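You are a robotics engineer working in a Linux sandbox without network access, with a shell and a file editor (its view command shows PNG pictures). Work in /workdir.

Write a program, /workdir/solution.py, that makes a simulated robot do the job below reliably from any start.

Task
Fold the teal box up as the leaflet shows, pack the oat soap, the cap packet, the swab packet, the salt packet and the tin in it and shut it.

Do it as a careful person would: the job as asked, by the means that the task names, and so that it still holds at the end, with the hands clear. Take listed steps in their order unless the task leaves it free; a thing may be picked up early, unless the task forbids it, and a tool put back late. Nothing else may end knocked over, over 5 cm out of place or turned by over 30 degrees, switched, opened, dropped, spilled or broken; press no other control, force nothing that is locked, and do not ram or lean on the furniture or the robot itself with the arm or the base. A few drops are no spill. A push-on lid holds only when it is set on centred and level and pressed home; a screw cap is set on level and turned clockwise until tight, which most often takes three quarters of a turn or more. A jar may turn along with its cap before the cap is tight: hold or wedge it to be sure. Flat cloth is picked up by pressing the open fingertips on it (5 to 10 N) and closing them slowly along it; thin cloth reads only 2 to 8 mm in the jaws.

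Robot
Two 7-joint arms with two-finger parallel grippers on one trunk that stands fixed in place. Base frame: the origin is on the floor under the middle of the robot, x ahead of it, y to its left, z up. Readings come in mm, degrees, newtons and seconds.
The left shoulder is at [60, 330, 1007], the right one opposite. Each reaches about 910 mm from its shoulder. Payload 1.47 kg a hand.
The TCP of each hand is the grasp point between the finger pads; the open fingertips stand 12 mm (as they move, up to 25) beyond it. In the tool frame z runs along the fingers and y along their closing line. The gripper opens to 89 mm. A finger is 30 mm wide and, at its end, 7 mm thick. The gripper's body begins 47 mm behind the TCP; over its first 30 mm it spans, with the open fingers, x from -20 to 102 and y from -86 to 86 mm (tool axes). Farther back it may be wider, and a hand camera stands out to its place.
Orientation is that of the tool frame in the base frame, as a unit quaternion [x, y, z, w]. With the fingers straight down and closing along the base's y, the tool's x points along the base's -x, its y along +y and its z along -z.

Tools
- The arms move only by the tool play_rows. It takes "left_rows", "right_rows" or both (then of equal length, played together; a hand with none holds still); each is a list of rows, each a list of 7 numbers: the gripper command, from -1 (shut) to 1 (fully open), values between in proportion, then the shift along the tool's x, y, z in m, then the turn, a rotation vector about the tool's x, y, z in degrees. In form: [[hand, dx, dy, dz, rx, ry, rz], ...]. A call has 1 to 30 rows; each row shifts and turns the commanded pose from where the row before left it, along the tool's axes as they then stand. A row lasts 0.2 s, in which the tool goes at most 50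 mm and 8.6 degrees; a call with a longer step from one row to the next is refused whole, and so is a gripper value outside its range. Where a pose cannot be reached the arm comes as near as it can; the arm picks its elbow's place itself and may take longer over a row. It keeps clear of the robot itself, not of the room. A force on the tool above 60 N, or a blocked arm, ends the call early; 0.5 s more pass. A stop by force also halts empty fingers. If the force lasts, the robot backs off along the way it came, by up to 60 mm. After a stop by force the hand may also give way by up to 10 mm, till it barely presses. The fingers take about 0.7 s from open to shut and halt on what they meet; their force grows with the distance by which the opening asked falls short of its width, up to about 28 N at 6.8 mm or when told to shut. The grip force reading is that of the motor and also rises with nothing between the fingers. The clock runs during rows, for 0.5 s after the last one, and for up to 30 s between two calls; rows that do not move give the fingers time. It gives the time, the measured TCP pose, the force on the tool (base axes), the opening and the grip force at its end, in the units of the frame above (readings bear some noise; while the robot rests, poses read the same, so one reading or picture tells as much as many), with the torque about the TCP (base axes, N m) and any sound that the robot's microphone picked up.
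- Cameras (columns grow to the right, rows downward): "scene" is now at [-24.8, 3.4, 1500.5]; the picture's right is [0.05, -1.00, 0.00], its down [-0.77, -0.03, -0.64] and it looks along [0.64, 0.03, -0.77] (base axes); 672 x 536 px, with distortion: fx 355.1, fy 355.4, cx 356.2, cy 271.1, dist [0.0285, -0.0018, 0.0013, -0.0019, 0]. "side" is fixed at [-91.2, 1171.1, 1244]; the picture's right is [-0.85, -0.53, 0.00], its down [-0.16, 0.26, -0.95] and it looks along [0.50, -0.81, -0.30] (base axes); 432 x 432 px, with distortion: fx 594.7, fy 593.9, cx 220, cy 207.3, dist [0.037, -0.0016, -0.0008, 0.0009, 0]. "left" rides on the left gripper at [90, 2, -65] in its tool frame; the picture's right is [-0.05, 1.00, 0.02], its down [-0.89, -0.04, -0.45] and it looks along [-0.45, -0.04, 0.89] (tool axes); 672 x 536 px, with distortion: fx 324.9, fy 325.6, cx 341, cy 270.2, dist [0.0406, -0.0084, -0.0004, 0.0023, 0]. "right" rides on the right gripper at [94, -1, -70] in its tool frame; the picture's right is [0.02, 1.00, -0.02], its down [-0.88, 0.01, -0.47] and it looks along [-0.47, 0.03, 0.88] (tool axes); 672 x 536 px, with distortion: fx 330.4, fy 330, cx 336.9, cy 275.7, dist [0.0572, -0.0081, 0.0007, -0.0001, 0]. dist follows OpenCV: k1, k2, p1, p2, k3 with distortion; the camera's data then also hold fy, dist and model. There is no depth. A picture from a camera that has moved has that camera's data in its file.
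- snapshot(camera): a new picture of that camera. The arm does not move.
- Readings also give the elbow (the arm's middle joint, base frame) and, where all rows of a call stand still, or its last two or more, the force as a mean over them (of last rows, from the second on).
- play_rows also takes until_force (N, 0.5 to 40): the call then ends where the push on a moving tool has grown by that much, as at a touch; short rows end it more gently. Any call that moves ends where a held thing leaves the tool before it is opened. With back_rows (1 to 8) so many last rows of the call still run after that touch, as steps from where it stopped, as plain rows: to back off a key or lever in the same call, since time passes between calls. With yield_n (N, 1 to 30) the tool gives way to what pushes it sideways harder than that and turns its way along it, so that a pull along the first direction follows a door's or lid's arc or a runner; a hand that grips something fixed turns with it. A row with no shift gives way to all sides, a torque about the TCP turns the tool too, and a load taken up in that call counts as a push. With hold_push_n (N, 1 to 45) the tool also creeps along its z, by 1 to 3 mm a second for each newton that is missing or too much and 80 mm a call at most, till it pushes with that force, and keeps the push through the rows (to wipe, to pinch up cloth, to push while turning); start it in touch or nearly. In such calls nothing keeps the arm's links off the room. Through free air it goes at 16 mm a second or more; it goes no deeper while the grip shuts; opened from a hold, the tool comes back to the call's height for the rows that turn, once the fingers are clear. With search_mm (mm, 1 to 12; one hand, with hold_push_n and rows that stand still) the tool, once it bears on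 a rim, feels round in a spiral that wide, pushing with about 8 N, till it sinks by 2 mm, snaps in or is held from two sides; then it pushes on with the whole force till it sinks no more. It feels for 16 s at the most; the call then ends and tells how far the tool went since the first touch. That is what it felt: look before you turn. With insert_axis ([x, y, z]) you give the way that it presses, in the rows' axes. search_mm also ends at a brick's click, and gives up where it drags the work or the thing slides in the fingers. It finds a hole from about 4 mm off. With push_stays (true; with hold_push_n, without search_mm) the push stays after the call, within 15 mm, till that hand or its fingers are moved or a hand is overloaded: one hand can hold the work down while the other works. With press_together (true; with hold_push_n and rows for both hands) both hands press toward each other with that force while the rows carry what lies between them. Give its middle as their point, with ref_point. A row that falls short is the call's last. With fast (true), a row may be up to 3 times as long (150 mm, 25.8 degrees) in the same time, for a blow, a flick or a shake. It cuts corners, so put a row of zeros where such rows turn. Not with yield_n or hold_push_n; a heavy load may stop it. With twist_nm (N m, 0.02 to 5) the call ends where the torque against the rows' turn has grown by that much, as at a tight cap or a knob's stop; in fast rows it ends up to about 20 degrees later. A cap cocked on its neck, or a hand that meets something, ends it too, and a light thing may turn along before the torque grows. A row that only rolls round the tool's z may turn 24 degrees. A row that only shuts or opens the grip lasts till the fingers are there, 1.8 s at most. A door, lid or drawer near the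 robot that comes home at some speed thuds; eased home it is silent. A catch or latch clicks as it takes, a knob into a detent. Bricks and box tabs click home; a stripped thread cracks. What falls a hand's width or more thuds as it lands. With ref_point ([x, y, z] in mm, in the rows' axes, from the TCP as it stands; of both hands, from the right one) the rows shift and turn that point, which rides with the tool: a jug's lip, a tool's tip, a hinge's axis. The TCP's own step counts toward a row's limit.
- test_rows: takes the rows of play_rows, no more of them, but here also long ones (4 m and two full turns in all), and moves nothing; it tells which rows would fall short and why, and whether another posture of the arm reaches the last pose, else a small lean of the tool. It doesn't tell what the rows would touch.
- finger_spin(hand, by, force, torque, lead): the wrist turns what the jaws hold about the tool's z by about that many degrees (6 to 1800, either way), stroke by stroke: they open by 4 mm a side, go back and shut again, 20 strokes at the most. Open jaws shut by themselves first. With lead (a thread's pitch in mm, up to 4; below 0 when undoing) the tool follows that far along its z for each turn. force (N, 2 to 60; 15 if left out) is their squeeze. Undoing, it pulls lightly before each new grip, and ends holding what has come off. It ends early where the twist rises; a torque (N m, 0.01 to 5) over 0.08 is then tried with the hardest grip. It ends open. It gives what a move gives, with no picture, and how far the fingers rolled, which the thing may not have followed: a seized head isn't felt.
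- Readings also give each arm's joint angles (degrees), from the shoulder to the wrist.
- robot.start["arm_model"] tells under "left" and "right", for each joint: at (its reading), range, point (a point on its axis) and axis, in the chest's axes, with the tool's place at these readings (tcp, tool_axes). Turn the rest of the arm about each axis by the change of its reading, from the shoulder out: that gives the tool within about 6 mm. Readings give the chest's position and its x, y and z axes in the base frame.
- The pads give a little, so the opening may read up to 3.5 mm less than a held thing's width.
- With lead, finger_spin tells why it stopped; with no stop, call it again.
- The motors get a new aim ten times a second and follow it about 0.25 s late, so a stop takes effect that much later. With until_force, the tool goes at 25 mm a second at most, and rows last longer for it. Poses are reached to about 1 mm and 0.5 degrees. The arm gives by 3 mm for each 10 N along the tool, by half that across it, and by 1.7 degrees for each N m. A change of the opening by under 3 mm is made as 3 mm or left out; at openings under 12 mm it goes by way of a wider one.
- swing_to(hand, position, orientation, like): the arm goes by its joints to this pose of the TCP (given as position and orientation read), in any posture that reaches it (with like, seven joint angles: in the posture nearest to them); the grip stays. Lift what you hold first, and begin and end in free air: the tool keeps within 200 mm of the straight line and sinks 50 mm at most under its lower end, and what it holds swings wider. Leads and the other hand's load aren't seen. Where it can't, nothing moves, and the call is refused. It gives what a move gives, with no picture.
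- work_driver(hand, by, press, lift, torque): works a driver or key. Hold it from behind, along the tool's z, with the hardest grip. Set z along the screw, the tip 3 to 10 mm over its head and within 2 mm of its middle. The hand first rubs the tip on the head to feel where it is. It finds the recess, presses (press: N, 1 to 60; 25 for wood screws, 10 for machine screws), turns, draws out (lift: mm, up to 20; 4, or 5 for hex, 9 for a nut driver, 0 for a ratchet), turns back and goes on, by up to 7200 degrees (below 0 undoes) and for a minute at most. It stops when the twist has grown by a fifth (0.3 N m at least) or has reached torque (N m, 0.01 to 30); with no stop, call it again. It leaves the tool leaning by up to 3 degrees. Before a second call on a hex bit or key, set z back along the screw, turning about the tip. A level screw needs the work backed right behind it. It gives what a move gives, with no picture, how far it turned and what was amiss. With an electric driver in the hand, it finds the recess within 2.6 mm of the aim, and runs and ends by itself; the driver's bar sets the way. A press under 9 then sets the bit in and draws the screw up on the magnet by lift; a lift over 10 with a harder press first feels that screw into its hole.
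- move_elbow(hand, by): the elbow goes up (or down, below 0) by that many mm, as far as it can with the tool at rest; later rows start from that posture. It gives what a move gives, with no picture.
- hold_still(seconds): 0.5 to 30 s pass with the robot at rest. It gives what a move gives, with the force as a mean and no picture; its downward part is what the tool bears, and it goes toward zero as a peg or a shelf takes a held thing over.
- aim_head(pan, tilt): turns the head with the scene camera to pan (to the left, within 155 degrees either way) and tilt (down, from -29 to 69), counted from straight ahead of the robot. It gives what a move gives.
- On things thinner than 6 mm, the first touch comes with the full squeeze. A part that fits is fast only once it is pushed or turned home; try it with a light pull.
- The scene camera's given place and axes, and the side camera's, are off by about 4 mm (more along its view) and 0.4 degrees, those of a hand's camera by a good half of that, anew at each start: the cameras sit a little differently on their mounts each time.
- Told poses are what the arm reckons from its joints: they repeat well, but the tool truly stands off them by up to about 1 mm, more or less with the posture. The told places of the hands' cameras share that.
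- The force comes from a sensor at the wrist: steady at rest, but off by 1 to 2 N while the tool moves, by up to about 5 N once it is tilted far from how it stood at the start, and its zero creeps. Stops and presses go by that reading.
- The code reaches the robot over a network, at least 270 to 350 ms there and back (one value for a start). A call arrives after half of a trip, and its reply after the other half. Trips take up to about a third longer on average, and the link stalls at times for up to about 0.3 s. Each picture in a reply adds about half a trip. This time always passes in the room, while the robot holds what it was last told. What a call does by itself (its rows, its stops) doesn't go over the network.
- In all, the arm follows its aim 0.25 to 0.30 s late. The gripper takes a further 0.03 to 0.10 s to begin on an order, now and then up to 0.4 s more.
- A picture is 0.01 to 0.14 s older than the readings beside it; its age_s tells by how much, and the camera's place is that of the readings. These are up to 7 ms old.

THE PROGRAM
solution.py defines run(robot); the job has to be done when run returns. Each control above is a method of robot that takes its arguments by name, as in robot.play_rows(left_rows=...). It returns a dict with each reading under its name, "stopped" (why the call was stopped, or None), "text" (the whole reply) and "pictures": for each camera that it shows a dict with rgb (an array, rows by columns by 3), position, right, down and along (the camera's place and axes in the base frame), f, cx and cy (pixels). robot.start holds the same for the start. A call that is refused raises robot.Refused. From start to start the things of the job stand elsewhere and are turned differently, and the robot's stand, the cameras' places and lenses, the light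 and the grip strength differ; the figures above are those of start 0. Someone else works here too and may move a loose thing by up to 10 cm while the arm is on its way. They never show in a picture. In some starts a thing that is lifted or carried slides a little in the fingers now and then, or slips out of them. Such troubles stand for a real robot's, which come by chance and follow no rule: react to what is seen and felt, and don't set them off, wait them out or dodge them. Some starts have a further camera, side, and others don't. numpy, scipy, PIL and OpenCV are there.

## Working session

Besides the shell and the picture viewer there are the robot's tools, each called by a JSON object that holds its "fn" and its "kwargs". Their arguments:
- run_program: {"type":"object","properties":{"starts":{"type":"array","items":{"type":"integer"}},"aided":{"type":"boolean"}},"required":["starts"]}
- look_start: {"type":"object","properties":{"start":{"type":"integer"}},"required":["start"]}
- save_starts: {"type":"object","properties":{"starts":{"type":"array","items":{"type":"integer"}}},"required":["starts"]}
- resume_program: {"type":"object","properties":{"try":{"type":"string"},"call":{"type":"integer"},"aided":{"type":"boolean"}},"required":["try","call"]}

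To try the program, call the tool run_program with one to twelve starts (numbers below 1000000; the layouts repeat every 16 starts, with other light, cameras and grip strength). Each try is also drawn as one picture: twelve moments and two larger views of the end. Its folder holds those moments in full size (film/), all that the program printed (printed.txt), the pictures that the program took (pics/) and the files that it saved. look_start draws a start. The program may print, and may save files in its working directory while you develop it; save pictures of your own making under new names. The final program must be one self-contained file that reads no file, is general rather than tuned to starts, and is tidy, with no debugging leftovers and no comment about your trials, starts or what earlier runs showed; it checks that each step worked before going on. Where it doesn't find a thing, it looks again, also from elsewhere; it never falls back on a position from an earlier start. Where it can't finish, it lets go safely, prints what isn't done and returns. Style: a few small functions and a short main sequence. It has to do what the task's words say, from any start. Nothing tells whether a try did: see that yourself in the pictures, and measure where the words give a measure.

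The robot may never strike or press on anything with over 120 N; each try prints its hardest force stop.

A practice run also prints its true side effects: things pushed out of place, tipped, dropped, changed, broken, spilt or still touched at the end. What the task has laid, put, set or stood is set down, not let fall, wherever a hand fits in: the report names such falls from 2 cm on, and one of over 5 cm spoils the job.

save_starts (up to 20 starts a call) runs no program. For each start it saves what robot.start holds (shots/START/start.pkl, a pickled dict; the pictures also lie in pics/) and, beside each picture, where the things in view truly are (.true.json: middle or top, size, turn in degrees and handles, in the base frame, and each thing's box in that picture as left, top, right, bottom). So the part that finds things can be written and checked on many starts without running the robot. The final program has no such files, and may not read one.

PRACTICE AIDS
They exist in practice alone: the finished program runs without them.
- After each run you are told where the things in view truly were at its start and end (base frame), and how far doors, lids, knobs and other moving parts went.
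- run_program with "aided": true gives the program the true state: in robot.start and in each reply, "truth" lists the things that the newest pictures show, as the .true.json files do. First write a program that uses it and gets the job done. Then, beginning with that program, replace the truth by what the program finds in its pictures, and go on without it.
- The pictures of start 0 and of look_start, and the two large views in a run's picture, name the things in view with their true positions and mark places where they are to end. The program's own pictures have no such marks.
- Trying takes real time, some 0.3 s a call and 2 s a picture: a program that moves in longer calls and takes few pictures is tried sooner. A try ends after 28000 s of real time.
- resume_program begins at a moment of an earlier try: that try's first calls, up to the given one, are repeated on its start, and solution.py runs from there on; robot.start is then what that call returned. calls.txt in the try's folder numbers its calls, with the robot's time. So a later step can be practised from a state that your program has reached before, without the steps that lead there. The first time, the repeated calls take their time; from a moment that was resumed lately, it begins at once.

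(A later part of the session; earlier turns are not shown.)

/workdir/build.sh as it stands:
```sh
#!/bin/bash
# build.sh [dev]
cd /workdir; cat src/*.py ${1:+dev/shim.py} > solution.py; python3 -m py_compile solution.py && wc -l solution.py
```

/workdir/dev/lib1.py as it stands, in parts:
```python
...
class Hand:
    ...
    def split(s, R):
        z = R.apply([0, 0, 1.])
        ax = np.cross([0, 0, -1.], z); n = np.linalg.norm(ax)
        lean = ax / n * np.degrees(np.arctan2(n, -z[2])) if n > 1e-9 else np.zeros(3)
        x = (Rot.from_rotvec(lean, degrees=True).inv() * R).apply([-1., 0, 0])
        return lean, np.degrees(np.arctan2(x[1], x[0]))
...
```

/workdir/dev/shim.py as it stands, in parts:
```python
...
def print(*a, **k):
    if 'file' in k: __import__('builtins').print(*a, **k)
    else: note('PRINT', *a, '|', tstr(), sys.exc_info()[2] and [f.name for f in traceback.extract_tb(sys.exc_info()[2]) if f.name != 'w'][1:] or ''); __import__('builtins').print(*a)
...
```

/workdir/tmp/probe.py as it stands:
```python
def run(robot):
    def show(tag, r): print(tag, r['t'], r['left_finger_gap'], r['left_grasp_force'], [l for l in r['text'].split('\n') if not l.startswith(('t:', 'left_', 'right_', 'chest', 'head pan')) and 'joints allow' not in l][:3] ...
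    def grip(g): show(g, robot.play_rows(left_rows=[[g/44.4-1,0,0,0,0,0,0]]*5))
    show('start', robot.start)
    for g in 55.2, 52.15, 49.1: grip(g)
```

```bash
cd /workdir && cat dev/mont.py; cat dev/seat.py; cat dev/probe.py; cat src/2_vision.py src/3_box.py src/4_table.py
```

```text
import sys, glob, os, cv2, numpy as np
# mont.py [run|-] cols scale  names...
runs = sorted(glob.glob('/workdir/runs/*'))
d = runs[-1] if sys.argv[1] == '-' else [r for r in runs if os.path.basename(r).startswith(sys.argv[1])][0]
cols, sc = int(sys.argv[2]), float(sys.argv[3])
fs = [f for f in sorted(glob.glob(d + '/pics/*.png')) if not os.path.basename(f).startswith('000')]
if len(sys.argv) > 4: fs = eval('[fs[i] for i in np.r_[%s]]' % sys.argv[4])
ims = []
for f in fs:
    im = cv2.imread(f)
    if 'scene' in f: im = im[130:450, 140:540]
    if 'side' in f: im = im[90:330, 110:410]
    im = cv2.resize(im, (int(672 * sc), int(536 * sc)), interpolation=cv2.INTER_CUBIC)
    cv2.putText(im, os.path.basename(f)[:-4], (5, 15), 0, .5, (0, 0, 255), 1); ims.append(im)
ims += [ims[0] * 0] * (-len(ims) % cols)
cv2.imwrite('/workdir/tmp/a.png', np.vstack([np.hstack(ims[i:i + cols]) for i in range(0, len(ims), cols)]))
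print(len(fs))
import re,sys,glob,numpy as np,collections
D=collections.defaultdict(list)
for p in sys.argv[1:]:
  for d in sorted(glob.glob(f'/workdir/runs/{p}_start*')):
    slot=None
    for l in open(d+'/log.txt'):
        if 'PRINT' in l or 'awry' in l: slot=None; bad='awry' in l
        if m:=re.search(r'\] slot \[([^\]]*)\]',l): slot=np.array(m[1].split(),float)
        if (m:=re.search(r'found ([a-z ]+) [\d.]+ \[[^\]]*\] \[([^\]]*)\] (-?\d+)',l)) and slot is not None:
            e=np.array(m[2].split(),float)-slot; slot=None
            if abs(e).max()<30: D[m[1]].append((*e[:2],(int(m[3])+45)%90-45))
np.set_printoptions(precision=1,suppress=True,linewidth=200)
for k,v in D.items():
    v=np.array(v); print(k,len(v),'mean',v.mean(0),'sd',v.std(0),'x ext',np.sort(v[:,0])[[0,1,-3,-2,-1]],'y ext',np.sort(v[:,1])[[0,1,-2,-1]])
def run(robot):
    def show(tag, r): print(tag, r['t'], r[H + '_finger_gap'], r[H + '_grasp_force'], [l for l in r['text'].split('\n') if not l.startswith(('t:', 'left_', 'right_', 'chest', 'head pan')) and 'joints allow' not in l][:3]); return r
    def rows(*gs, dz=0): return show(gs[-1], robot.play_rows(**{H + '_rows': [[g/44.4-1,0,0,dz*(-1)**i,0,0,0] for i, g in enumerate(gs)]}))
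    def grip(g): return rows(*[g]*5)
    H = 'left'


# ---------------------------------------------------------------- cameras


class Frame(namedtuple('Frame', 'origin yaw flip', defaults=(0, 1))):
    """A level frame; with flip -1 its y axis is mirrored."""

    @property
    def axes(self):
        return spin(UP, self.yaw).as_matrix() * (1, self.flip, 1)

    def world(self, points):
        return self.origin + np.asarray(points, float) @ self.axes.T

    def local(self, points):
        return (points - self.origin) @ self.axes

    def moved(self, shift, turn=0):
        return Frame(self.world(shift), self.yaw + self.flip * turn, self.flip)

    def pose(self, point, turn, at=TIP, gap=0, pace=SLOW):
        mirror = (1, self.flip, 1)
        return Pose(self.world(point), Rot.from_matrix(self.axes @ turn.as_matrix() * mirror), at * mirror, gap, pace)

    def grid(self, xs, ys):
        return self.world(np.stack(np.meshgrid(xs, ys, 0, indexing='ij'), -1)[:, :, 0])


class View:
    """A picture, with its camera's error (shift, turn, zoom and the tilt of its arm) and colour gains."""

    def __init__(self, picture, error, gains):
        self.picture, self.error, self.gains = picture, error, gains
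        self.rgb = cv2.GaussianBlur(picture['rgb'].astype(np.float32), (0, 0), .7)

    def tint(self, burn=1):
        """The colours apart from their brightness; a burnt-out channel counts so many times."""
        red, green, blue = cv2.split(self.rgb * np.float32(self.gains * np.interp(self.rgb, (236, 248), (1, burn))) + 1)
        return np.dstack([red - blue, 2 * green - red - blue]) / (red + green + blue)[..., None]

    def lines(self):
        """The edges in the picture, as vectors of their strength and twice their direction."""
        light = np.log(self.rgb + 20)
        runs = cv2.Sobel(light, -1, 0, 1) - 1j * cv2.Sobel(light, -1, 1, 0)
        strength = np.linalg.norm(runs, axis=2) + 1e-6
        lines = np.pad(((runs ** 2).sum(2) * np.tanh(2 * strength) / strength ** 2)[4:-4, 4:-4], 4)
        return np.dstack([lines.real, lines.imag])

    def edges(self):
        return np.linalg.norm(self.lines(), axis=2)

    def project(self, points):
        camera = self.picture
        axes = spin((*self.error[7:], 0), 1).apply([camera[axis] for axis in ('right', 'down', 'along')])
        seen = (points - camera['position']) @ (spin(self.error[3:6], 1).as_matrix() @ axes).T + self.error[:3]
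        flat = seen[..., :2] / np.maximum(seen[..., 2:], 1)
        k1, k2, p1, p2, _ = camera['dist']
        square = np.minimum((flat ** 2).sum(-1, keepdims=True), 3)
        scale = 1 + self.error[6] + k1 * square + k2 * square ** 2 + 2 * np.clip(flat, -2, 2) @ vec([p2], [p1])
        return (flat * scale + square * (p2, p1)) * (camera['f'], camera['fy']) + (camera['cx'], camera['cy'])

    def sample(self, image, points):
        return pick(image, self.project(points))

    def along(self, lines, points, runs):
        """How strongly the lines at these points run in these directions."""
        run = np.angle((self.project(points + runs) - self.project(points)) @ (1, 1j))
        return (self.sample(lines, points) @ (1, 1j) / np.exp(2j * run)).real

    def cover(self, faces):
        """The part of the picture that these faces take up."""
        mask = np.zeros(self.rgb.shape[:2], np.float32)
        for face in faces:
            cv2.fillPoly(mask, [np.int32(np.clip(self.project(face), -5000, 5000) * 16)], 1, shift=4)
        return mask


def pick(image, pixels):
    return cv2.remap(image, np.float32(np.clip(pixels, -9, 9999)), None, cv2.INTER_LINEAR,
                     borderMode=cv2.BORDER_REPLICATE)


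def rim(faces, spacing):
    """Points along the faces' edges, and the edges' directions there."""
    edges = [(a, b - a) for face in faces for a, b in zip(face, np.roll(face, -1, 0))]
    marks = [(a + f * run, run / np.linalg.norm(run)) for a, run in edges
             for f in steps(0, 1, spacing / np.linalg.norm(run))[1:-1]]
    return np.swapaxes(marks, 0, 1)


def match(plan, cell, faces, yaws, border):
    """Per cell of a top view: how well the faces stand out there, and at which yaw."""
    half = int((np.linalg.norm(np.vstack(faces), axis=1).max() + border) / cell) + 1
    scores = []
    for yaw in yaws:
        inside = np.zeros((2 * half + 1,) * 2, np.uint8)
        for face in faces:
            corners = spin(UP, yaw).apply(face)[:, 1::-1] / cell + half
            cv2.fillPoly(inside, [np.int32(corners * 16)], 1, shift=4)
        around = (cv2.distanceTransform(1 - inside, cv2.DIST_L2, 3) * cell <= border) - inside
        scores.append(cv2.filter2D(plan, -1, inside / inside.sum() - around / around.sum()))
    return np.max(scores, 0), np.asarray(yaws)[np.argmax(scores, 0)]


def best(scores):
    return np.unravel_index(np.argmax(scores), np.shape(scores))


def trace(view, image, frame, faces, reach):
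    """Points of the faces' silhouette, its normals, and where the image falls off along them."""
    points, runs = rim(faces, 4)
    pixels = view.project(frame.world(points))
    normals = (view.project(frame.world(points + runs)) - pixels) @ vec((0, 1), (-1, 0))
    normals /= np.linalg.norm(normals, axis=1, keepdims=True) + 1e-9
    offsets = np.arange(-reach - 2, reach + 2.1, .25)
    cover = pick(view.cover(map(frame.world, faces)), pixels[:, None] + normals[:, None] * vec([-2.5], [2.5]))
    facing = cover[:, 0] - cover[:, 1]
    normals *= np.sign(facing)[:, None]
    profile = pick(image, pixels[:, None] + normals[:, None] * offsets[:, None])
    falls = profile[:, :-12] - profile[:, 12:] + profile[:, 4:-8] - profile[:, 8:-4]
    found = offsets[6:-6][falls.argmax(1)]
    good = (abs(facing) > .9) & (abs(found) < reach) & np.all((pixels > 4) & (pixels < vec(*image.shape[::-1]) - 5), 1)
    good &= falls.max(1) > .3 * np.percentile(image, 99.5)
    return points[good], normals[good], (pixels + found[:, None] * normals)[good]


def misfits(views, traces, frame):
    return np.concatenate([((view.project(frame.world(points)) - found) * normals).sum(1)
                           for view, (points, normals, found) in zip(views, traces)])


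def align(views, images, frame, faces, errors=(), find_height=False):
    """The frame in which the faces fit the views, and how many rim points agree.

    The camera errors that are given are adjusted along with it.
    """
    def apply(guess):
        for error, share in zip(errors, guess[4:].reshape(-1, len(CAMERA_ERROR))):
            error[:] = share * CAMERA_ERROR
        return frame.moved(guess[:3] * (1, 1, find_height), guess[3])

    def residuals(guess):
        return np.r_[np.arctan(misfits(views, traces, apply(guess))), .05 * guess[:4], 2 * guess[4:]]

    guess = np.zeros(4 + len(errors) * len(CAMERA_ERROR))
    for reach in 16, 8, 4, 2.5:
        traces = [trace(view, image, frame, faces, reach) for view, image in zip(views, images)]
        guess = least_squares(residuals, np.r_[0, 0, 0, 0, guess[4:]], method='lm', ftol=1e-5).x
        frame = apply(guess)
    return frame, int((abs(misfits(views, traces, frame)) < 1.5).sum())


# ---------------------------------------------------------------- the box

CARD = 1.6
TEAL = vec(63, 123, 117)
DESK_HEIGHT = 750           # only where the search begins
LID_RESTS = (32, 0), (40, 22), (85, 55), (90, 90)    # back wall and lid: open, fallen back, ajar, shut
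SIDES = 'far side', 'near side'
Panel = namedtuple('Panel', 'parent hinge out length corners')


def panel(parent, hinge, out, *profile):
    """A panel of the flat blank; its profile is (depth, from, to) from the hinge outward."""
    frame = Frame(vec(*hinge, 0), out)
    corners = [(depth, start, 0) for depth, start, _ in profile] + [(depth, end, 0) for depth, _, end in profile[::-1]]
    return Panel(parent, frame.origin, out, profile[-1][0], frame.world(corners))


def mirrored(right, parent):
    return Panel(parent, right.hinge * (-1, 1, 1), 180 - right.out, right.length, right.corners * (-1, 1, 1))


PANELS = {
    'floor': panel(None, (0, -88.3), 90, (0, -83.4, 83.4), (174.3, -83.4, 83.4)),
    'far side': panel('floor', (83.4, 0), 0, (0, -85.8, 83.6), (53.1, -85.8, 83.6)),
    'far front ear': panel('far side', (83.4, -85.8), -90, (0, 1, 52.4), (38, 1, 52.4), (58.5, 1, 42)),
    'far back ear': panel('far side', (83.4, 83.6), 90, (0, -52.4, -1), (38, -52.4, -1), (58.5, -42, -1)),
    'front wall': panel('floor', (0, -88.3), -90, (0, -83.4, 83.4), (54, -83.4, 83.4)),
    'wall top': panel('front wall', (0, -142.3), -90, (0, -80.3, 80.3), (4.9, -80.3, 80.3)),
    'inner wall': panel('wall top', (0, -147.2), -90, (0, -80.3, 80.3), (51.5, -78, 78)),
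    'back wall': panel('floor', (0, 86), 90, (0, -83.4, 83.4), (54.1, -83.4, 83.4)),
    'lid': panel('back wall', (0, 140.1), 90, (0, -80.3, 80.3), (166.7, -80.3, 80.3)),
    'far wing': panel('lid', (80.3, 0), 0, (0, 146, 301.5), (10, 148, 298), (19, 153, 295), (30, 167, 291),
                      (46.2, 197, 285.5)),
    'flap': panel('lid', (0, 306.8), 90, (0, -75, 75), (46.2, -64, 64)),
}
PANELS.update({name.replace('far', 'near'): mirrored(far, far.parent.replace('far', 'near'))
               for name, far in PANELS.items() if 'far' in name})


def creases(name):
    """The panels whose creases lie between a panel and the floor."""
    return [] if name == 'floor' else [name, *creases(PANELS[name].parent)]


def box_faces(angles, names=PANELS):
    """The corners of the panels, with the creases at these angles."""
    faces = []
    for name in names:
        face = PANELS[name].corners
        for hinged in creases(name):
            part = PANELS[hinged]
            face = part.hinge + spin(vec(*ray(part.out - 90), 0), angles.get(hinged, 0)).apply(face - part.hinge)
        faces.append(face)
    return faces


def tealness(view):
    teal = view.rgb @ np.float32((-1, .6, .4))
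    return np.clip(teal + 15, 0, None) / (np.percentile(teal, 99) + 16)


def find_box(view, start, guesses, turn):
    """The rough place of the box, anywhere on the table, and the guess at its angles that fits best."""
    grid = Frame(start.origin * UP).grid(np.arange(100, 1100, 6), np.arange(-700, 700, 6))
    finds = []
    for angles in guesses:
        frame = start
        for _ in range(2):    # what stands up looks different once the box has moved
            lens = view.picture['position'] - frame.origin
            faces = [frame.world(face) - frame.origin for face in box_faces(angles)]
            shadows = [lens + (face - lens) * lens[2] / (lens[2] - face[:, 2:]) for face in faces]
            scores, turns = match(view.sample(tealness(view), grid), 6, shadows, range(-turn, turn, 3), 25)
            spot = best(scores)
            frame = Frame(grid[spot], nearest(frame.yaw + turns[spot], 0), frame.flip)
        finds.append((scores[spot], frame, angles))
    score, *found = max(finds, key=lambda find: find[0])
    if score < .35:
        raise Trouble('the box is not in view')
    return found


def likeness(view, shapes):
    """For each list of faces: how well the view shows their edges, with teal inside."""
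    lines, scores = cv2.GaussianBlur(view.lines(), (0, 0), 1.2), []
    for faces in shapes:
        inside = view.sample(view.rgb, rim([.85 * face + .15 * face.mean(0) for face in faces], 5)[:1])
        scores.append(view.along(lines, *rim(faces, 3)[:, None]).mean() - np.mean(inside @ (1, -.7, 0) > 15))
    return vec(*scores)


def overflow(views, frame, faces):
    """The teal just outside the faces' silhouette, as a share of that just inside."""
    outer = inner = 1
    for view in views:
        cover, teal = view.cover(map(frame.world, faces)), tealness(view) > .6
        beyond, within = (cv2.distanceTransform(np.uint8(cover == side), cv2.DIST_L2, 3)[teal] for side in (0, 1))
        outer, inner = outer + np.sum((3 < beyond) & (beyond < 12)), inner + np.sum((0 < within) & (within < 9))
    return outer / inner


class Box:
    """The box on the table: its frame, the angles of its creases and the hands' roles."""

    def __init__(self, rig, site, frame):
        self.rig, self.site, self.frame = rig, site, frame
        self.rear, self.front = rig.arms[::frame.flip]
        self.angles, self.overfold = dict.fromkeys(PANELS, 0), dict.fromkeys(PANELS, 0)
        self.packed = {}    # the things in it, in its own frame
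        self.misfit = .2    # how far the views may differ from this model

    def pose(self, *details, **more):
        return self.frame.pose(*details, **more)

    def locate(self, leeway=np.inf, slack=0):
        """Fit the frame to what the cameras show now."""
        cameras = [arm.name for arm in self.rig.arms if self.frame.local(arm.where(LENS))[2] > 75]
        views, faces = [*map(self.rig.look, ['scene', *cameras])], box_faces(self.angles)
        frame, agreeing = align(views, [*map(tealness, views)], self.frame, faces)
        if (overflow(views, frame, faces) > self.misfit + slack
                or agreeing < 120 or np.linalg.norm(frame.origin - self.frame.origin) > leeway):
            raise Trouble('the box is not as expected')
        self.frame = frame
        return views

    def overlook(self, slack=0):
        """Locate the box with both hands looking in from above its ends."""
        for arm in self.front, self.rear:
            with suppress(self.rig.robot.Refused):
                self.stand_by(arm, 0, 215)
        return self.locate(slack=slack)

    def search(self, name):
        """After a mishap, find the box anew, and the angles of the panel that was in work."""
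        self.rig.withdraw()
        self.misfit += .07
        rests = LID_RESTS if name in creases('lid') else ()
        guesses = [self.angles] + [{**self.angles, 'back wall': wall, 'lid': lid} for wall, lid in rests]
        self.frame, self.angles = find_box(self.rig.look('scene'), self.frame, guesses, 39)
        views = self.overlook(np.inf)
        for hinged in creases(name if name in PANELS else 'back wall')[::-1]:
            self.measure(hinged, views)
        self.locate(slack=.15)

    def measure(self, name, views):
        """The angle of a panel's crease that fits the views best."""
        moving = [other for other in PANELS if other == name or name in creases(other) and self.angles[other] > -10]
        angles = np.arange(-30, 109, 1.5)
        shapes = [[*map(self.frame.world, box_faces({**self.angles, name: angle}, moving))] for angle in angles]
        self.angles[name] = angles[np.argmax(sum(likeness(view, shapes) for view in views))]
        return self.angles[name]

    def check(self, arm, name, wanted, slack=10):
        """Look at a fold from two heights; if it is short, the next try folds it further."""
        views = []
        for height in 110, 170:
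            self.lift(arm, height)
            views.append(self.rig.look(arm.name))
        if 'side' in PANELS[name].parent:    # an ear pulls its side outward
            self.measure(PANELS[name].parent, views)
        lack = wanted - self.measure(name, views)
        if lack > slack:
            self.overfold[name] += 5 * (lack < 30)
            raise Trouble(f'the {name} sprang back too far')

    def lift(self, arm, height=110):
        arm.rise(self.frame.origin[2] + height)

    def stand_by(self, arm, heading=None, distance=330):
        """Take a hand back to its own end of the box."""
        end = 1 if arm is self.rear else -1
        rest = self.pose((0, 75 + distance * end, 240), tool(90 * end if heading is None else heading))
        if self.frame.local(arm.where())[2] < 200:
            self.lift(arm, 130)
            arm.follow(arm.moved(rest.point - arm.where(), pace=FAST))
        arm.settle(rest)

    def visit(self, arm, pose, height=110):
        """Come down to a pose from above."""
        self.lift(arm, height)
        arm.follow(*[pose._replace(point=vec(*pose.point[:2], self.frame.origin[2] + level), pace=FAST)
                     for level in (height, height - 30)])
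        arm.feel_to(pose)

    def pin(self, arm, x, y, lean=28):
        """Hold the card down with shut fingers, leaning away from the other hand."""
        away = 90 if arm is self.rear else -90
        self.visit(arm, self.pose((x, y, 8), tool(away, lean, away), TOE))
        arm.press(min(32, 28 / np.linalg.norm(arm.give(UP))))    # a stretched arm bears less
        self.locate(10)


# ---------------------------------------------------------------- the table and the things

LEAFLET = vec((0, 214, 0), (0, -214, 0), (154, -214, 261), (154, 214, 261))
THING_HEIGHT = 19
SURE, FAINT = .58, .38      # how well a picture matches a thing

# A thing's usual size, the share by which that may differ, whether a printed border passes for its
# edge and how far under its size the jaws aim; then its tint, and how far the light may shift that.
Kind = namedtuple('Kind', 'length width play bordered squeeze tint spread')
KINDS = {
    'oat soap': Kind(63, 43, .08, True, 4.8, (.24, .12), .14),
    'cap packet': Kind(50, 50, .005, False, 4.2, (.105, -.12), .11),
    'swab packet': Kind(76, 34, .08, False, 4.3, (.025, .005), .11),
    'salt packet': Kind(56, 40, .08, True, 4.3, (-.045, -.17), .115),
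    'tin': Kind(45, 45, .08, False, 3, (.39, -.06), .175),
}


def find_table(scene, close_views, blank):
    """A frame on the table's near edge, and how far the table goes to either side."""
    lines = [view.lines() * (cv2.dilate(tealness(view), np.ones((7, 7))) < .5)[..., None]
             for view in (scene, *close_views)]
    finds = []
    for yaw in np.arange(-16, 16, .25):
        frame = Frame((blank.origin[2] - CARD / 2) * UP, yaw)
        depths = np.arange(210, frame.local(blank.world((0, 75, 0)))[0] - 20)
        grid = frame.grid(depths, np.arange(-560, 560, 10))
        seen = [view.along(image, grid, frame.axes[:, 1]).mean(1) for view, image in zip((scene, *close_views), lines)]
        scores = seen[0] * (np.mean(seen[1:], 0).clip(0) + .03)
        finds.append((scores.max(), frame.moved((depths[scores.argmax()], 0, 0))))
    table, edges = max(finds, key=lambda find: find[0])[1], np.linalg.norm(lines[0], axis=2)
    sides = []
    for across in np.arange(-400, -860, -2), np.arange(400, 860, 2):
        lines = np.percentile(scene.sample(edges, table.grid(np.arange(20, 500, 10), across)), 25, 0)
        sides.append(across[np.argmax(lines > .3 * lines.max() + .7 * np.median(lines[:50]))])
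    return table, sides


def find_leaflet(view, table):
    edges, points = cv2.GaussianBlur(view.edges(), (0, 0), 1), rim([LEAFLET], 25)[0]
    places = table.grid(np.arange(260, 520, 5), np.arange(-400, 400, 5)).reshape(-1, 1, 3)
    yaws = np.arange(-30, 31, 1.5)
    turn, place = best([view.sample(edges, places + spin(UP, yaw).apply(points)).mean(1) for yaw in yaws])
    return Frame(places[place, 0], yaws[turn])


Thing = namedtuple('Thing', 'score name frame length width')


def footprint(thing):
    if thing.name == 'tin':
        return vec(*[(*ray(angle), 0) for angle in range(0, 360, 45)]) * thing.width / 2
    return vec((1, 1, 0), (-1, 1, 0), (-1, -1, 0), (1, -1, 0)) * (thing.length / 2, thing.width / 2, 0)


def spot_thing(view, name, centre, radius, rivals=()):
    """Where four edges of the thing's size close round its colour, near a point, and no rival fits better."""
    kind, span, finds = KINDS[name], np.arange(-radius, radius), []
    light, straight = np.log(view.rgb + 20), .4 if name == 'tin' else .85
    tinted = np.max([weight * np.exp(-(np.linalg.norm(tint - full * vec(*kind.tint), axis=2) / kind.spread) ** 4)
                     for tint in map(view.tint, (1, 1.2, 1.45))
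                     for full, weight in ((1.1, 1), (.85, 1), (.55, .6))], 0)    # glare pales it
    tinted = np.float32(tinted * np.interp(view.rgb.max(2), (50, 110), (0, 1)))

    def mean(image, length, width):
        return cv2.blur(image, (int(width) | 1, int(length) | 1))

    for yaw in range(-90, 90, 3):
        grid = Frame(centre, yaw).grid(span, span)
        pixels = view.project(grid + THING_HEIGHT * UP)
        slopes = [np.linalg.norm(slope, axis=2) for slope in np.gradient(pick(light, pixels), axis=(0, 1))]
        ends = mean(np.tanh(15 * slopes[0]), 0, straight * kind.width)
        sides = mean(np.tanh(15 * slopes[1]), straight * kind.length, 0)
        colour = mean(pick(tinted, pixels), *vec(*kind[:2]) * max(straight, .7))
        claimed = [np.linalg.norm(grid - rival.frame.origin, axis=2) < 25 for rival in rivals]
        for scale in np.arange(.9, 1.11, .034):
            long, wide = (round(scale * size / 2) for size in kind[:2])
            scores = colour * (np.roll(ends, long, 0) * np.roll(ends, -long, 0)
                               * np.roll(sides, wide, 1) * np.roll(sides, -wide, 1)) ** .25
            for rival, near in zip(rivals, claimed):
                scores[near & (scores < rival.score)] = 0
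            spot = best(scores)
            finds.append(Thing(scores[spot], name, Frame(grid[spot], yaw), scale * kind.length, scale * kind.width))
    return max(finds, key=lambda thing: thing.score)


def outer_width(view, thing, heading, width):
    """A thing's width across a heading; for one with a border, out to the last change of colour."""
    def reach(side):
        profile = view.sample(view.rgb, top.grid(range(-12, 13), side * reaches)).mean(0)
        change = np.gradient(np.log(profile + 20), axis=0)
        change = np.linalg.norm(change - .8 * change.mean(1, keepdims=True), axis=1)
        return reaches[change >= maximum_filter1d(change, 3).clip(change.max() / 4)].max()

    top, kind = Frame(thing.frame.origin + THING_HEIGHT * UP, heading), KINDS[thing.name]
    reaches, usual = width / 2 + np.arange(-4, 4, .25), min(kind[:2], key=lambda size: abs(size - width))
    return np.clip(reach(1) + reach(-1) if kind.bordered else width, usual * (1 - kind.play), usual * (1 + kind.play))


def find_things(view, grid, hidden):
    """Rough places of the things: printed blobs on a 3 mm grid over the table, told apart by tint."""
    pixels = view.project(grid + THING_HEIGHT / 2 * UP)
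    free = pick(cv2.dilate(np.maximum(hidden, tealness(view) > .5), np.ones((3, 3))), pixels) < .1
    plan = pick(view.rgb, pixels)
    tints = cv2.GaussianBlur(pick(view.tint(), pixels), (0, 0), 2)
    plan[~free] = np.median(plan[free], 0)
    change = np.log((plan + 20) / (cv2.medianBlur(np.uint8(plan), 51) + 20.))
    odd = np.tanh(9 * np.linalg.norm(change - .8 * change.mean(2, keepdims=True), axis=2)) * free
    printed = cv2.GaussianBlur(pick(view.edges(), pixels) * free, (0, 0), 5)
    places, costs = [], []
    for _ in range(10):
        blobs = cv2.GaussianBlur(odd, (0, 0), 5, borderType=cv2.BORDER_CONSTANT) * printed ** .7
        spot = best(blobs)
        places.append(grid[spot])
        costs.append([np.linalg.norm(tints[spot] - kind.tint) / kind.spread - 2 * np.log(blobs[spot] + .01)
                      for kind in KINDS.values()])
        odd[np.linalg.norm(grid - grid[spot], axis=2) < 42] = 0
    return dict(zip(KINDS, vec(*places)[linear_sum_assignment(np.transpose(costs))[1]]))
```

```bash
cd /workdir && python3 - <<'E'
import os,re,json
from PIL import Image, ImageDraw
d='runs/131_start5054/pics'
fs=sorted([f for f in os.listdir(d) if f.endswith('.png')],key=lambda f:int(f.split('_')[0]))
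# top-down looks: right pics directly followed by a scene pic
sel=[]
for a,b in zip(fs,fs[1:]):
    n=int(a.split('_')[0])
    if n>570 and 'right' in a and 'scene' in b and int(b.split('_')[0])==n+1:
        j=json.load(open(f'{d}/{a[:-4]}.json'))
        if j['along'][2]<-.98: sel.append(a)
print(sel)
W=Image.new('RGB',(1600,1280))
for i,f in enumerate(sel[:20]):
    im=Image.open(f'{d}/{f}').crop((236,170,436,370)).resize((320,320),Image.LANCZOS)
    ImageDraw.Draw(im).text((3,3),f,fill='red')
    W.paste(im,(i%5*320,i//5*320))
W.save('tmp/m.png')
E
```

```text
['579_right.png', '614_right.png', '648_right.png', '682_right.png', '729_right.png', '763_right.png', '798_right.png', '832_right.png', '867_right.png', '901_right.png', '935_right.png', '990_right.png', '1024_right.png', '1059_right.png', '1094_right.png', '1129_right.png', '1165_right.png', '1200_right.png', '1255_right.png', '1290_right.png', '1312_right.png', '1354_right.png', '1381_right.png', '1404_right.png', '1411_right.png', '1445_right.png', '1452_right.png', '1459_right.png', '1466_right.png', '1473_right.png']
```

View /workdir/tmp/m.png

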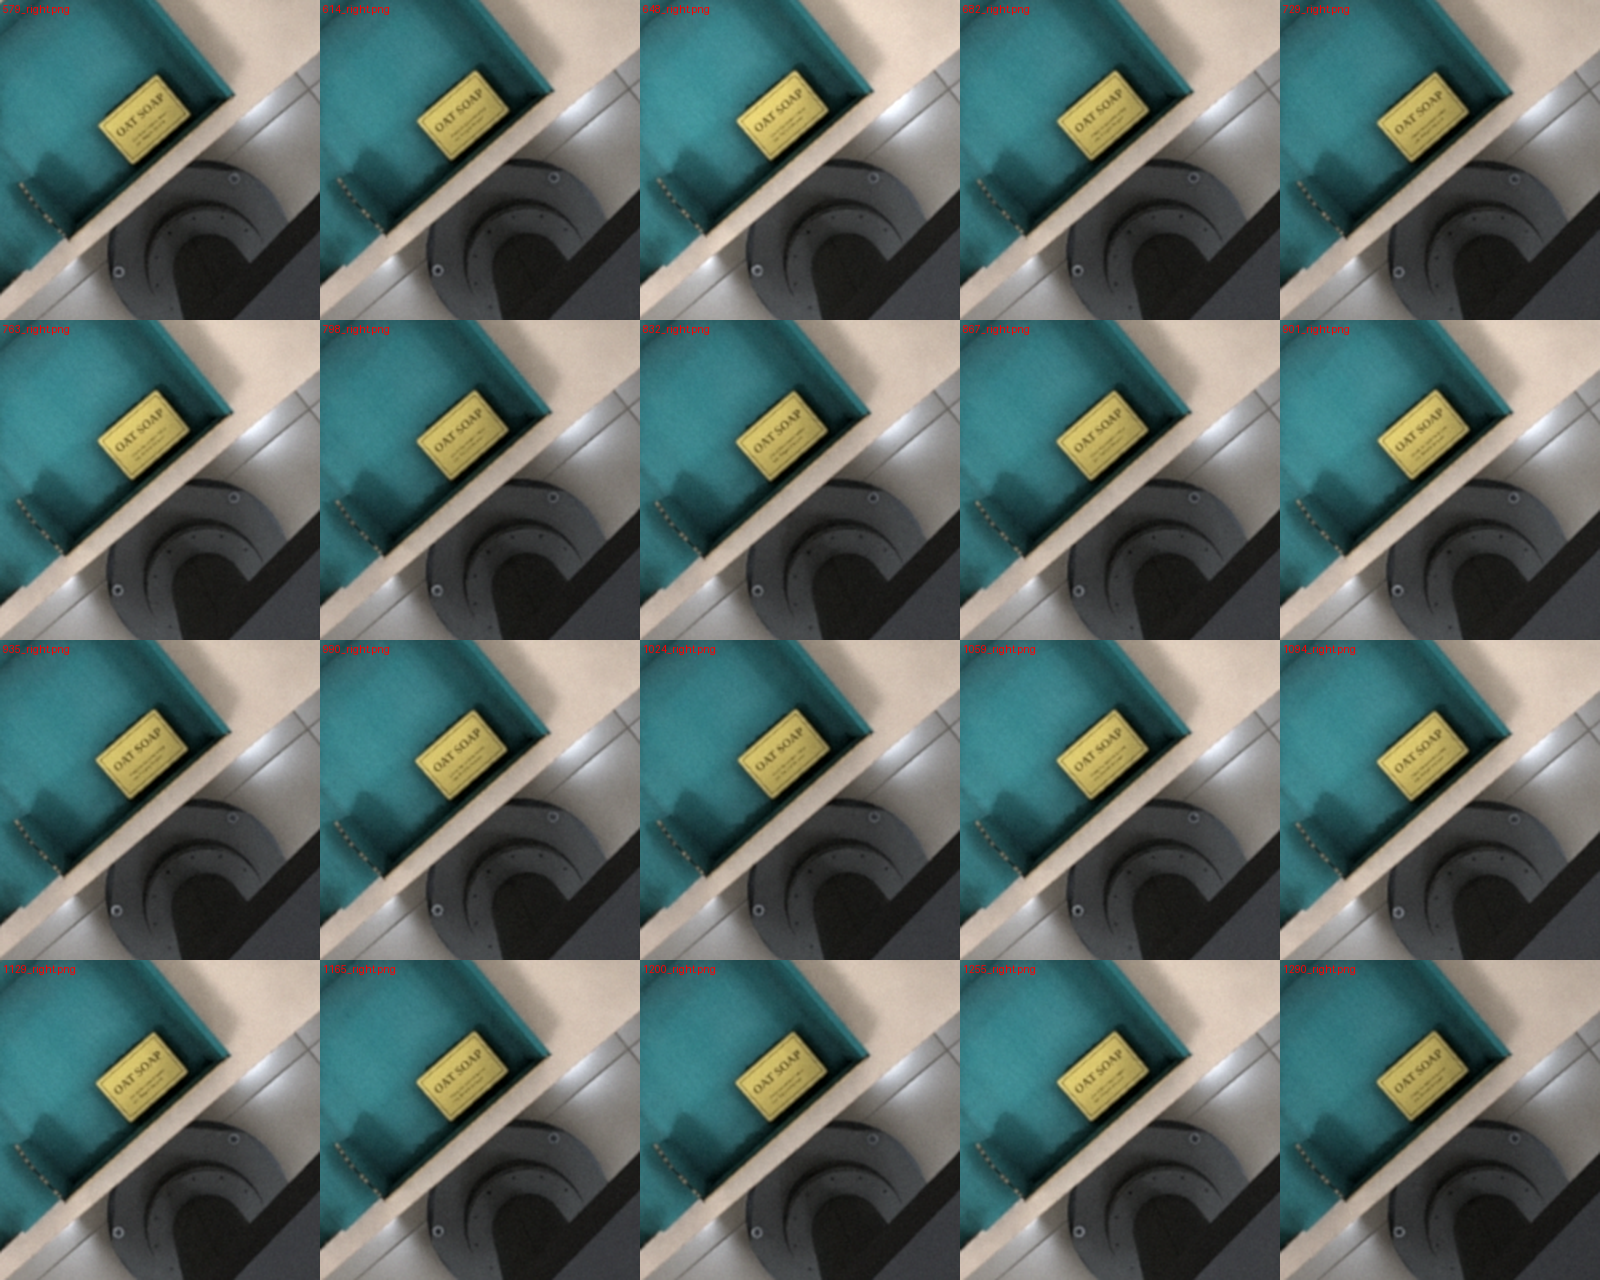

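```bash
cd /workdir && cat dev/off.py dev/surveys.py; cat dev/shim.py; cat dev/res.py; cat runs/131_start5054/pics/579_right.json; ls runs/131_start5054/pics | sort -n | grep png | head -30 | tr '\n' ' '
```

```text
import glob, pickle, time, json, sys
for f in sorted(glob.glob('/workdir/src/*.py')): exec(compile(open(f).read(), f, 'exec'))
np.set_printoptions(suppress=True, precision=1, linewidth=200)
NAMES=('oat soap', 'cap packet', 'swab packet', 'salt packet', 'tin')
def survey(n):
    D = pickle.load(open(f'/workdir/data/s{n}.pkl', 'rb'))
    M = {c: np.zeros(9) for c in ('left', 'right', 'scene')}
    for d in D: d['view'] = View(d['pic'], M[d['cam']], np.ones(3))
    return D, M, D[0]['truth']
def true_frame(T):
    ax=[]; 
    for k,t in T.items():
        if 'axis' in t: ax.append(nearest(bearing(t['axis']),T['teal box']['yaw'],90))
    P={'lid':(0,223.5),'lid flap':(0,329.9),'back wall':(0,113),'front wall':(0,-115.3),'wall top':(0,-144.7),'inner wall':(0,-173.3),'left side':(-110,-1.1),'right side':(110,-1.1)}
    A=np.array([P[k] for k in P if 'teal box '+k in T]); B=np.array([T['teal box '+k]['centre'][:2] for k in P if 'teal box '+k in T])
    a=(A-A.mean(0))@[1,1j]; b=(B-B.mean(0))@[1,1j]; yaw=np.degrees(np.angle((b*a.conj()).sum()))
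    o=B.mean(0)-spin(UP,yaw).apply([*A.mean(0),0])[:2]
    z=(T['teal box']['centre'][2]+sum(T['teal box']['foot_top_z']))/3
    return Frame(vec(*o,z),nearest(yaw,0,180),1 if abs(yaw)<90 else -1)

def calibrated(n):
    D,M,T=survey(n); C=pickle.load(open('/workdir/data/cal.pkl','rb'))
    for k in M: M[k][:]=C[n][1][k]
    return D,T,Frame(*C[n][0])

def rec(run):
    d = glob.glob(f'/workdir/runs/{run}')[0]
    R, E, *GA = pickle.load(open(d + '/rec.pkl', 'rb')); GA = GA[0] if GA else {}
    for r in R: r['E'] = E; r['GA'] = GA
    if not GA:
        for r in [r for r in R if not r['box']]:
            v = view(r); GA[r['cam']] = (TEAL / np.median(v.rgb[tealness(v) > .5], 0)) ** .6
    return R
def view(r):
    p = dict(r['pic']); p['rgb'] = cv2.imdecode(p['rgb'], 1); return View(p, np.r_[r['E'][r['cam']], 0, 0][:9], r.get('GA', {}).get(r['cam'], np.ones(3)))
def sheet(ims, cols, sc=.5, labels=None):
    ims = [cv2.resize(np.ascontiguousarray(i[..., ::-1]), None, fx=sc, fy=sc, interpolation=cv2.INTER_AREA) for i in ims]
    for i, l in zip(ims, labels or []): cv2.putText(i, str(l), (4, 14), 0, .45, (0, 0, 255), 1)
    ims += [ims[0] * 0] * (-len(ims) % cols)
    cv2.imwrite('/workdir/tmp/a.png', np.vstack([np.hstack(ims[i:i + cols]) for i in range(0, len(ims), cols)]))
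def draw(r, frame=None, angles=None):
    v = view(r); im = np.ascontiguousarray(v.picture['rgb']).copy()
    fr = frame or Frame(*r['box'][0])
    for f in box_faces(angles or r['box'][1]): cv2.polylines(im, [np.int32(np.clip(v.project(fr.world(f)), -3000, 3000))], True, (255, 0, 0), 1)
    return im
def show(run, ns, cols=3, sc=.6):
    R = [r for r in rec(run) if r['n'] in ns]
    sheet([draw(r) for r in R], cols, sc, [f"{r['n']} {r['cam']}" for r in R])
def tang(r, name):
    T = r['truth']; far, near = ('right', 'left') if abs(T['teal box']['yaw']) < 90 else ('left', 'right')
    t = T.get('teal box ' + name.replace('far', far).replace('near', near).replace('wing', 'lid wing').replace('flap', 'lid flap'))
    return t['now'] if t else np.nan
class FakeRig: arms = (0, 1)
def fake_box(r):
    b = Box(FakeRig, None, Frame(*r['box'][0])); b.angles.update(r['box'][1])
    if r.get('site'): s = r['site']; b.site = Site(Frame(*s[0]), s[1], Frame(*s[2]), Frame(*s[3]), {}, s[-1])
    return b
def terr(r, fr):
    t = r['truth']['teal box']; return np.r_[fr.local(vec(*t['centre']) + vec(*1.2 * ray(t['yaw'] + 90), 0))[:2], nearest(t['yaw'] - fr.yaw, 0, 180)]
exec(open('/workdir/dev/off.py').read())
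import os
out={}
for d in sorted(glob.glob('runs/07[168]_*')+glob.glob('runs/08[0169]_*')+glob.glob('runs/09*')+glob.glob('runs/1*')):
    if not os.path.exists(d+'/rec.pkl'): continue
    R=rec(d[5:]); S=[r for r in R if r['who'][-2:]==['survey','look']][-6:]
    if len(S)==6 and S[0]['truth']: out[d[5:]]=(S,[r for r in R if r['box']][0]['box'][0])
pickle.dump(out,open('tmp/surveys.pkl','wb')); print(len(out))

# ===== dev shim
import pickle, traceback, sys, os
np.set_printoptions(suppress=True, precision=1, linewidth=250, legacy='1.25')
LOG = open('log.txt', 'w'); DET = open('detail.txt', 'w'); T = {}; REC = []; G = {}
def note(*a):
    for f in (LOG, DET): print(f"[{G['spy'].n} t{G['spy'].t:.0f}]", *a, file=f, flush=True)
def tname(name):
    far, near = ('right', 'left') if abs(T['teal box']['yaw']) < 90 else ('left', 'right')
    return 'teal box ' + name.replace('far', far).replace('near', near).replace('wing', 'lid wing').replace('flap', 'lid flap')
def tangles(): return {n: T[tname(n)]['now'] for n in PANELS if T and tname(n) in T}
AB = {'far side': 'fS', 'near side': 'nS', 'far front ear': 'fFE', 'near front ear': 'nFE', 'far back ear': 'fBE', 'near back ear': 'nBE', 'front wall': 'FW', 'wall top': 'WT', 'inner wall': 'IW', 'back wall': 'BW', 'lid': 'LID', 'far wing': 'fW', 'near wing': 'nW', 'flap': 'FL'}
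def tstr(fresh=False): return ' '.join(f"{AB[n]}={a:.0f}" + ('' if T[tname(n)]['n'] >= G['spy'].n - 3 else '?') for n, a in tangles().items() if abs(a) > 1.5 and T[tname(n)]['n'] >= G['spy'].n - 3 * (not fresh))
def terr(fr):
    if not T: return fr.origin, round(fr.yaw, 1)
    t = T['teal box']; return fr.local(vec(*t['centre']) + vec(*1.2 * ray(t['yaw'] + 90), 0)), round(nearest(t['yaw'] - fr.yaw, 0, 180), 1), t['tilt']
class Spy:
    def __init__(s, r): s.r, s.n, s.t, s.start, s.Refused = r, 0, 0, r.start, r.Refused; s.take(r.start)
    def take(s, rep):
        s.t = rep.get('t', s.t)
        for t in rep.get('truth', []): T[t['name']] = dict(t, n=s.n)
    def __getattr__(s, k):
        def call(**kw):
            rep = getattr(s.r, k)(**kw); s.n += 1; s.take(rep)
            who = [f.name for f in traceback.extract_stack()[:-1] if f.name not in ('follow', 'run', '<module>', 'call', '<listcomp>', '<lambda>', 'w', '_run_code', '_run_module_as_main')][-2:]
            if k == 'snapshot':
                p = dict(rep['pictures'][kw['camera']]); p['rgb'] = cv2.imencode('.png', p['rgb'])[1]
                REC.append(dict(n=s.n, who=who, cam=kw['camera'], pic=p, truth=dict(T), box=G.get('box') and (tuple(G['box'].frame), dict(G['box'].angles)), site=G.get('box') and [dict(x) if isinstance(x, dict) else tuple(x) for x in G['box'].site], reply={a: b for a, b in G['rig'].reply.items() if a not in ('pictures', 'truth', 'text')}))
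                return rep
            extra = [l for l in rep['text'].split('\n') if not l.startswith(('t:', 'left_', 'right_', 'chest', 'head pan')) and 'joints allow' not in l and 'changed by as much' not in l and 'stops so far' not in l]
            if extra and k == 'play_rows' and not ('until_force' in kw and rep['stopped']): note('  !!', who, ' '.join(extra)[:260])
            b = G.get('box'); o = ''
            for h in ('left', 'right'):
                if h + '_rows' in kw or kw.get('hand') == h:
                    p = rep[h + '_position'] + Rot.from_quat(rep[h + '_orientation']).apply(TIP); F = vec(*rep[h + '_force'])
                    if b: p, F = b.frame.local(p), F @ b.frame.axes
                    o += f" {h[0].upper()} {p} F{F} g{rep[h + '_finger_gap']:.0f} q{[round(q) for q in rep[h + '_joint angles']]}"
            if o: print(s.n, f't{s.t:.0f}', '/'.join(who), ' '.join(o.split()), tstr(True), terr(b.frame) if b and T else '', file=DET, flush=True)
            return rep
        return call
def print(*a, **k):
    if 'file' in k: __import__('builtins').print(*a, **k)
    else: note('PRINT', *a, '|', tstr(), sys.exc_info()[2] and [f.name for f in traceback.extract_tb(sys.exc_info()[2]) if f.name != 'w'][1:] or ''); __import__('builtins').print(*a)
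def after(owner, name, f):
    g = owner[name] if isinstance(owner, dict) else getattr(owner, name)
    def w(*a, **k):
        r = g(*a, **k); f(r, *a); return r
    w.__name__ = name
    owner.__setitem__(name, w) if isinstance(owner, dict) else setattr(owner, name, w)
GL = globals()
after(GL, 'align', lambda r, v, i, f, *a: G.update(al=(r[1], f.local(r[0].origin)[:2], round(r[0].yaw - f.yaw, 1), 'err', *terr(r[0]))))
after(GL, 'overflow', lambda r, *a: note('locate', round(r, 2), *G['al']))
after(Box, 'measure', lambda r, b, name, v: note('measure', name, r, '|', tstr()))
after(GL, 'find_thing', lambda r, b, name: note('found', name, round(r[1].score, 2), r[1].frame.origin - T[name]['centre'] if T else '', b.frame.local(r[1].frame.origin), round(r[1].frame.yaw - b.frame.yaw)))
after(GL, 'pick_up', lambda r, arm, t, p, w, ws: note('grip', t.name, 'est', round(w, 1), 'asked', round(arm.gap, 1), 'gap', arm.read('finger_gap'), 'N', arm.read('grasp_force'), T and ('s', round(min(T[t.name]['size'][:2], key=lambda s: abs(s - w)) - arm.gap, 1))))
after(GL, 'choose_grasp', lambda r, *a: G.update(gr=r))
after(GL, 'free_slot', lambda r, *a: G.update(sl=r))
_mt = move_thing
def move_thing(b, arm, t, ar, g, slot=None):
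    if g.awry or g.room < 12: note('grasp awry', round(g.width), g.awry, 'room', round(g.room, 1), g.pose.at, round(g.pose.gap))
    if slot: note('slot', *slot)
    _mt(b, arm, t, ar, g, slot)
after(GL, 'survey', lambda b, rig: (G.update(box=b), note('survey', b.frame, terr(b.frame), b.site.table)))
after(Rig, '__init__', lambda r, rig, robot: G.update(rig=rig))
_persist, _run = persist, run
def persist(robot, step, recover):
    if hasattr(step, 'func'): note('=====', step.func.__name__, *step.args[1:])
    return _persist(robot, step, recover)
def finish():
    G['rig'].look('scene'); note('END', tstr()); pickle.dump((REC, G['rig'].camera_errors, G['rig'].colour_gains), open('rec.pkl', 'wb'))
def run(robot):
    G['spy'] = robot = Spy(robot)
    try: _run(robot)
    except Exception: note(traceback.format_exc()[-700:], tstr())
    finish()
# res.py RUN CALL codefile : solution.py = src + shim + stub that goes on from that call
import sys,pickle,glob,subprocess,numpy as np
run,call,code=sys.argv[1],int(sys.argv[2]),open(sys.argv[3]).read()
exec(open('/workdir/dev/off.py').read()); run=sys.argv[1]
R=rec(run); E,GA=R[0]['E'],R[0]['GA']
ok=[r for r in R if r['box']]
r=([r for r in ok if r['n']>call] or ok[-1:])[0]
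b=([x for x in ok if x['n']<=call] or [r])[-1]
def lit(x):
    if isinstance(x,np.ndarray): return f'np.array({x.tolist()})'
    if isinstance(x,dict): return '{'+', '.join(f'{k!r}: {lit(v)}' for k,v in x.items())+'}'
    if isinstance(x,(tuple,list)): return '('+''.join(lit(v)+', ' for v in x)+')'
    return repr(x.item() if isinstance(x,np.generic) else x)
subprocess.run(['/workdir/build.sh','dev'])
s=r.get('site')
open('/workdir/solution.py','a').write(f'''
def run(robot):
    G['spy'] = robot = Spy(robot); robot.n = {call}; G['rig'] = rig = Rig(robot)
    for k, v in {lit(E)}.items(): rig.camera_errors[k][:len(v)] = v
    for k, v in {lit(GA)}.items(): rig.colour_gains[k][:] = v
    G['box'] = box = Box(rig, {f"Site(Frame(*{lit(s[0])}), {lit(s[1])}, Frame(*{lit(s[2])}), Frame(*{lit(s[3])}), dict(), {lit(s[-1])})" if s else None}, Frame(*{lit(r['box'][0])})); box.angles.update({lit(b['box'][1])})
    def go_on(first, last=None):
        P = plan(box); N = [f.__name__ + ' ' + n for f, n in P]
        for step, name in P[N.index(first):last and N.index(last) + 1]: persist(robot, partial(step, box, name), partial(resume, box, name))
    for arm in rig.arms:
        if arm.gap < 15: arm.gap = 0
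        if np.linalg.norm(arm.force()) > 3: arm.tcp = arm.tcp - arm.give(arm.force())
    try:
'''+''.join('        '+l+'\n' for l in code.strip().split('\n'))+'''    except Exception: note(traceback.format_exc()[-700:], tstr())
    finish()
''')
{"position": [352.3, -131.1, 1137.7], "right": [-0.7246, -0.6877, 0.0453], "down": [-0.6836, 0.7255, 0.0801], "along": [-0.0879, 0.0271, -0.9958], "f": 275.5, "cx": 334.8, "cy": 269.7, "fy": 275.4, "dist": [0.0391, 0.002, -0.0, 0.0005, 0], "model": "radial", "age_s": 0.037}000_left.png 000_right.png 000_scene.png 000_side.png 009_scene.png 011_left.png 015_left.png 020_right.png 023_right.png 031_scene.png 032_scene.png 037_right.png 040_right.png 056_right.png 061_right.png 064_right.png 080_right.png 087_left.png 092_left.png 095_left.png 110_left.png 117_right.png 120_right.png 135_right.png 141_scene.png 142_left.png 143_right.png 151_scene.png 152_right.png 175_scene.png 
```

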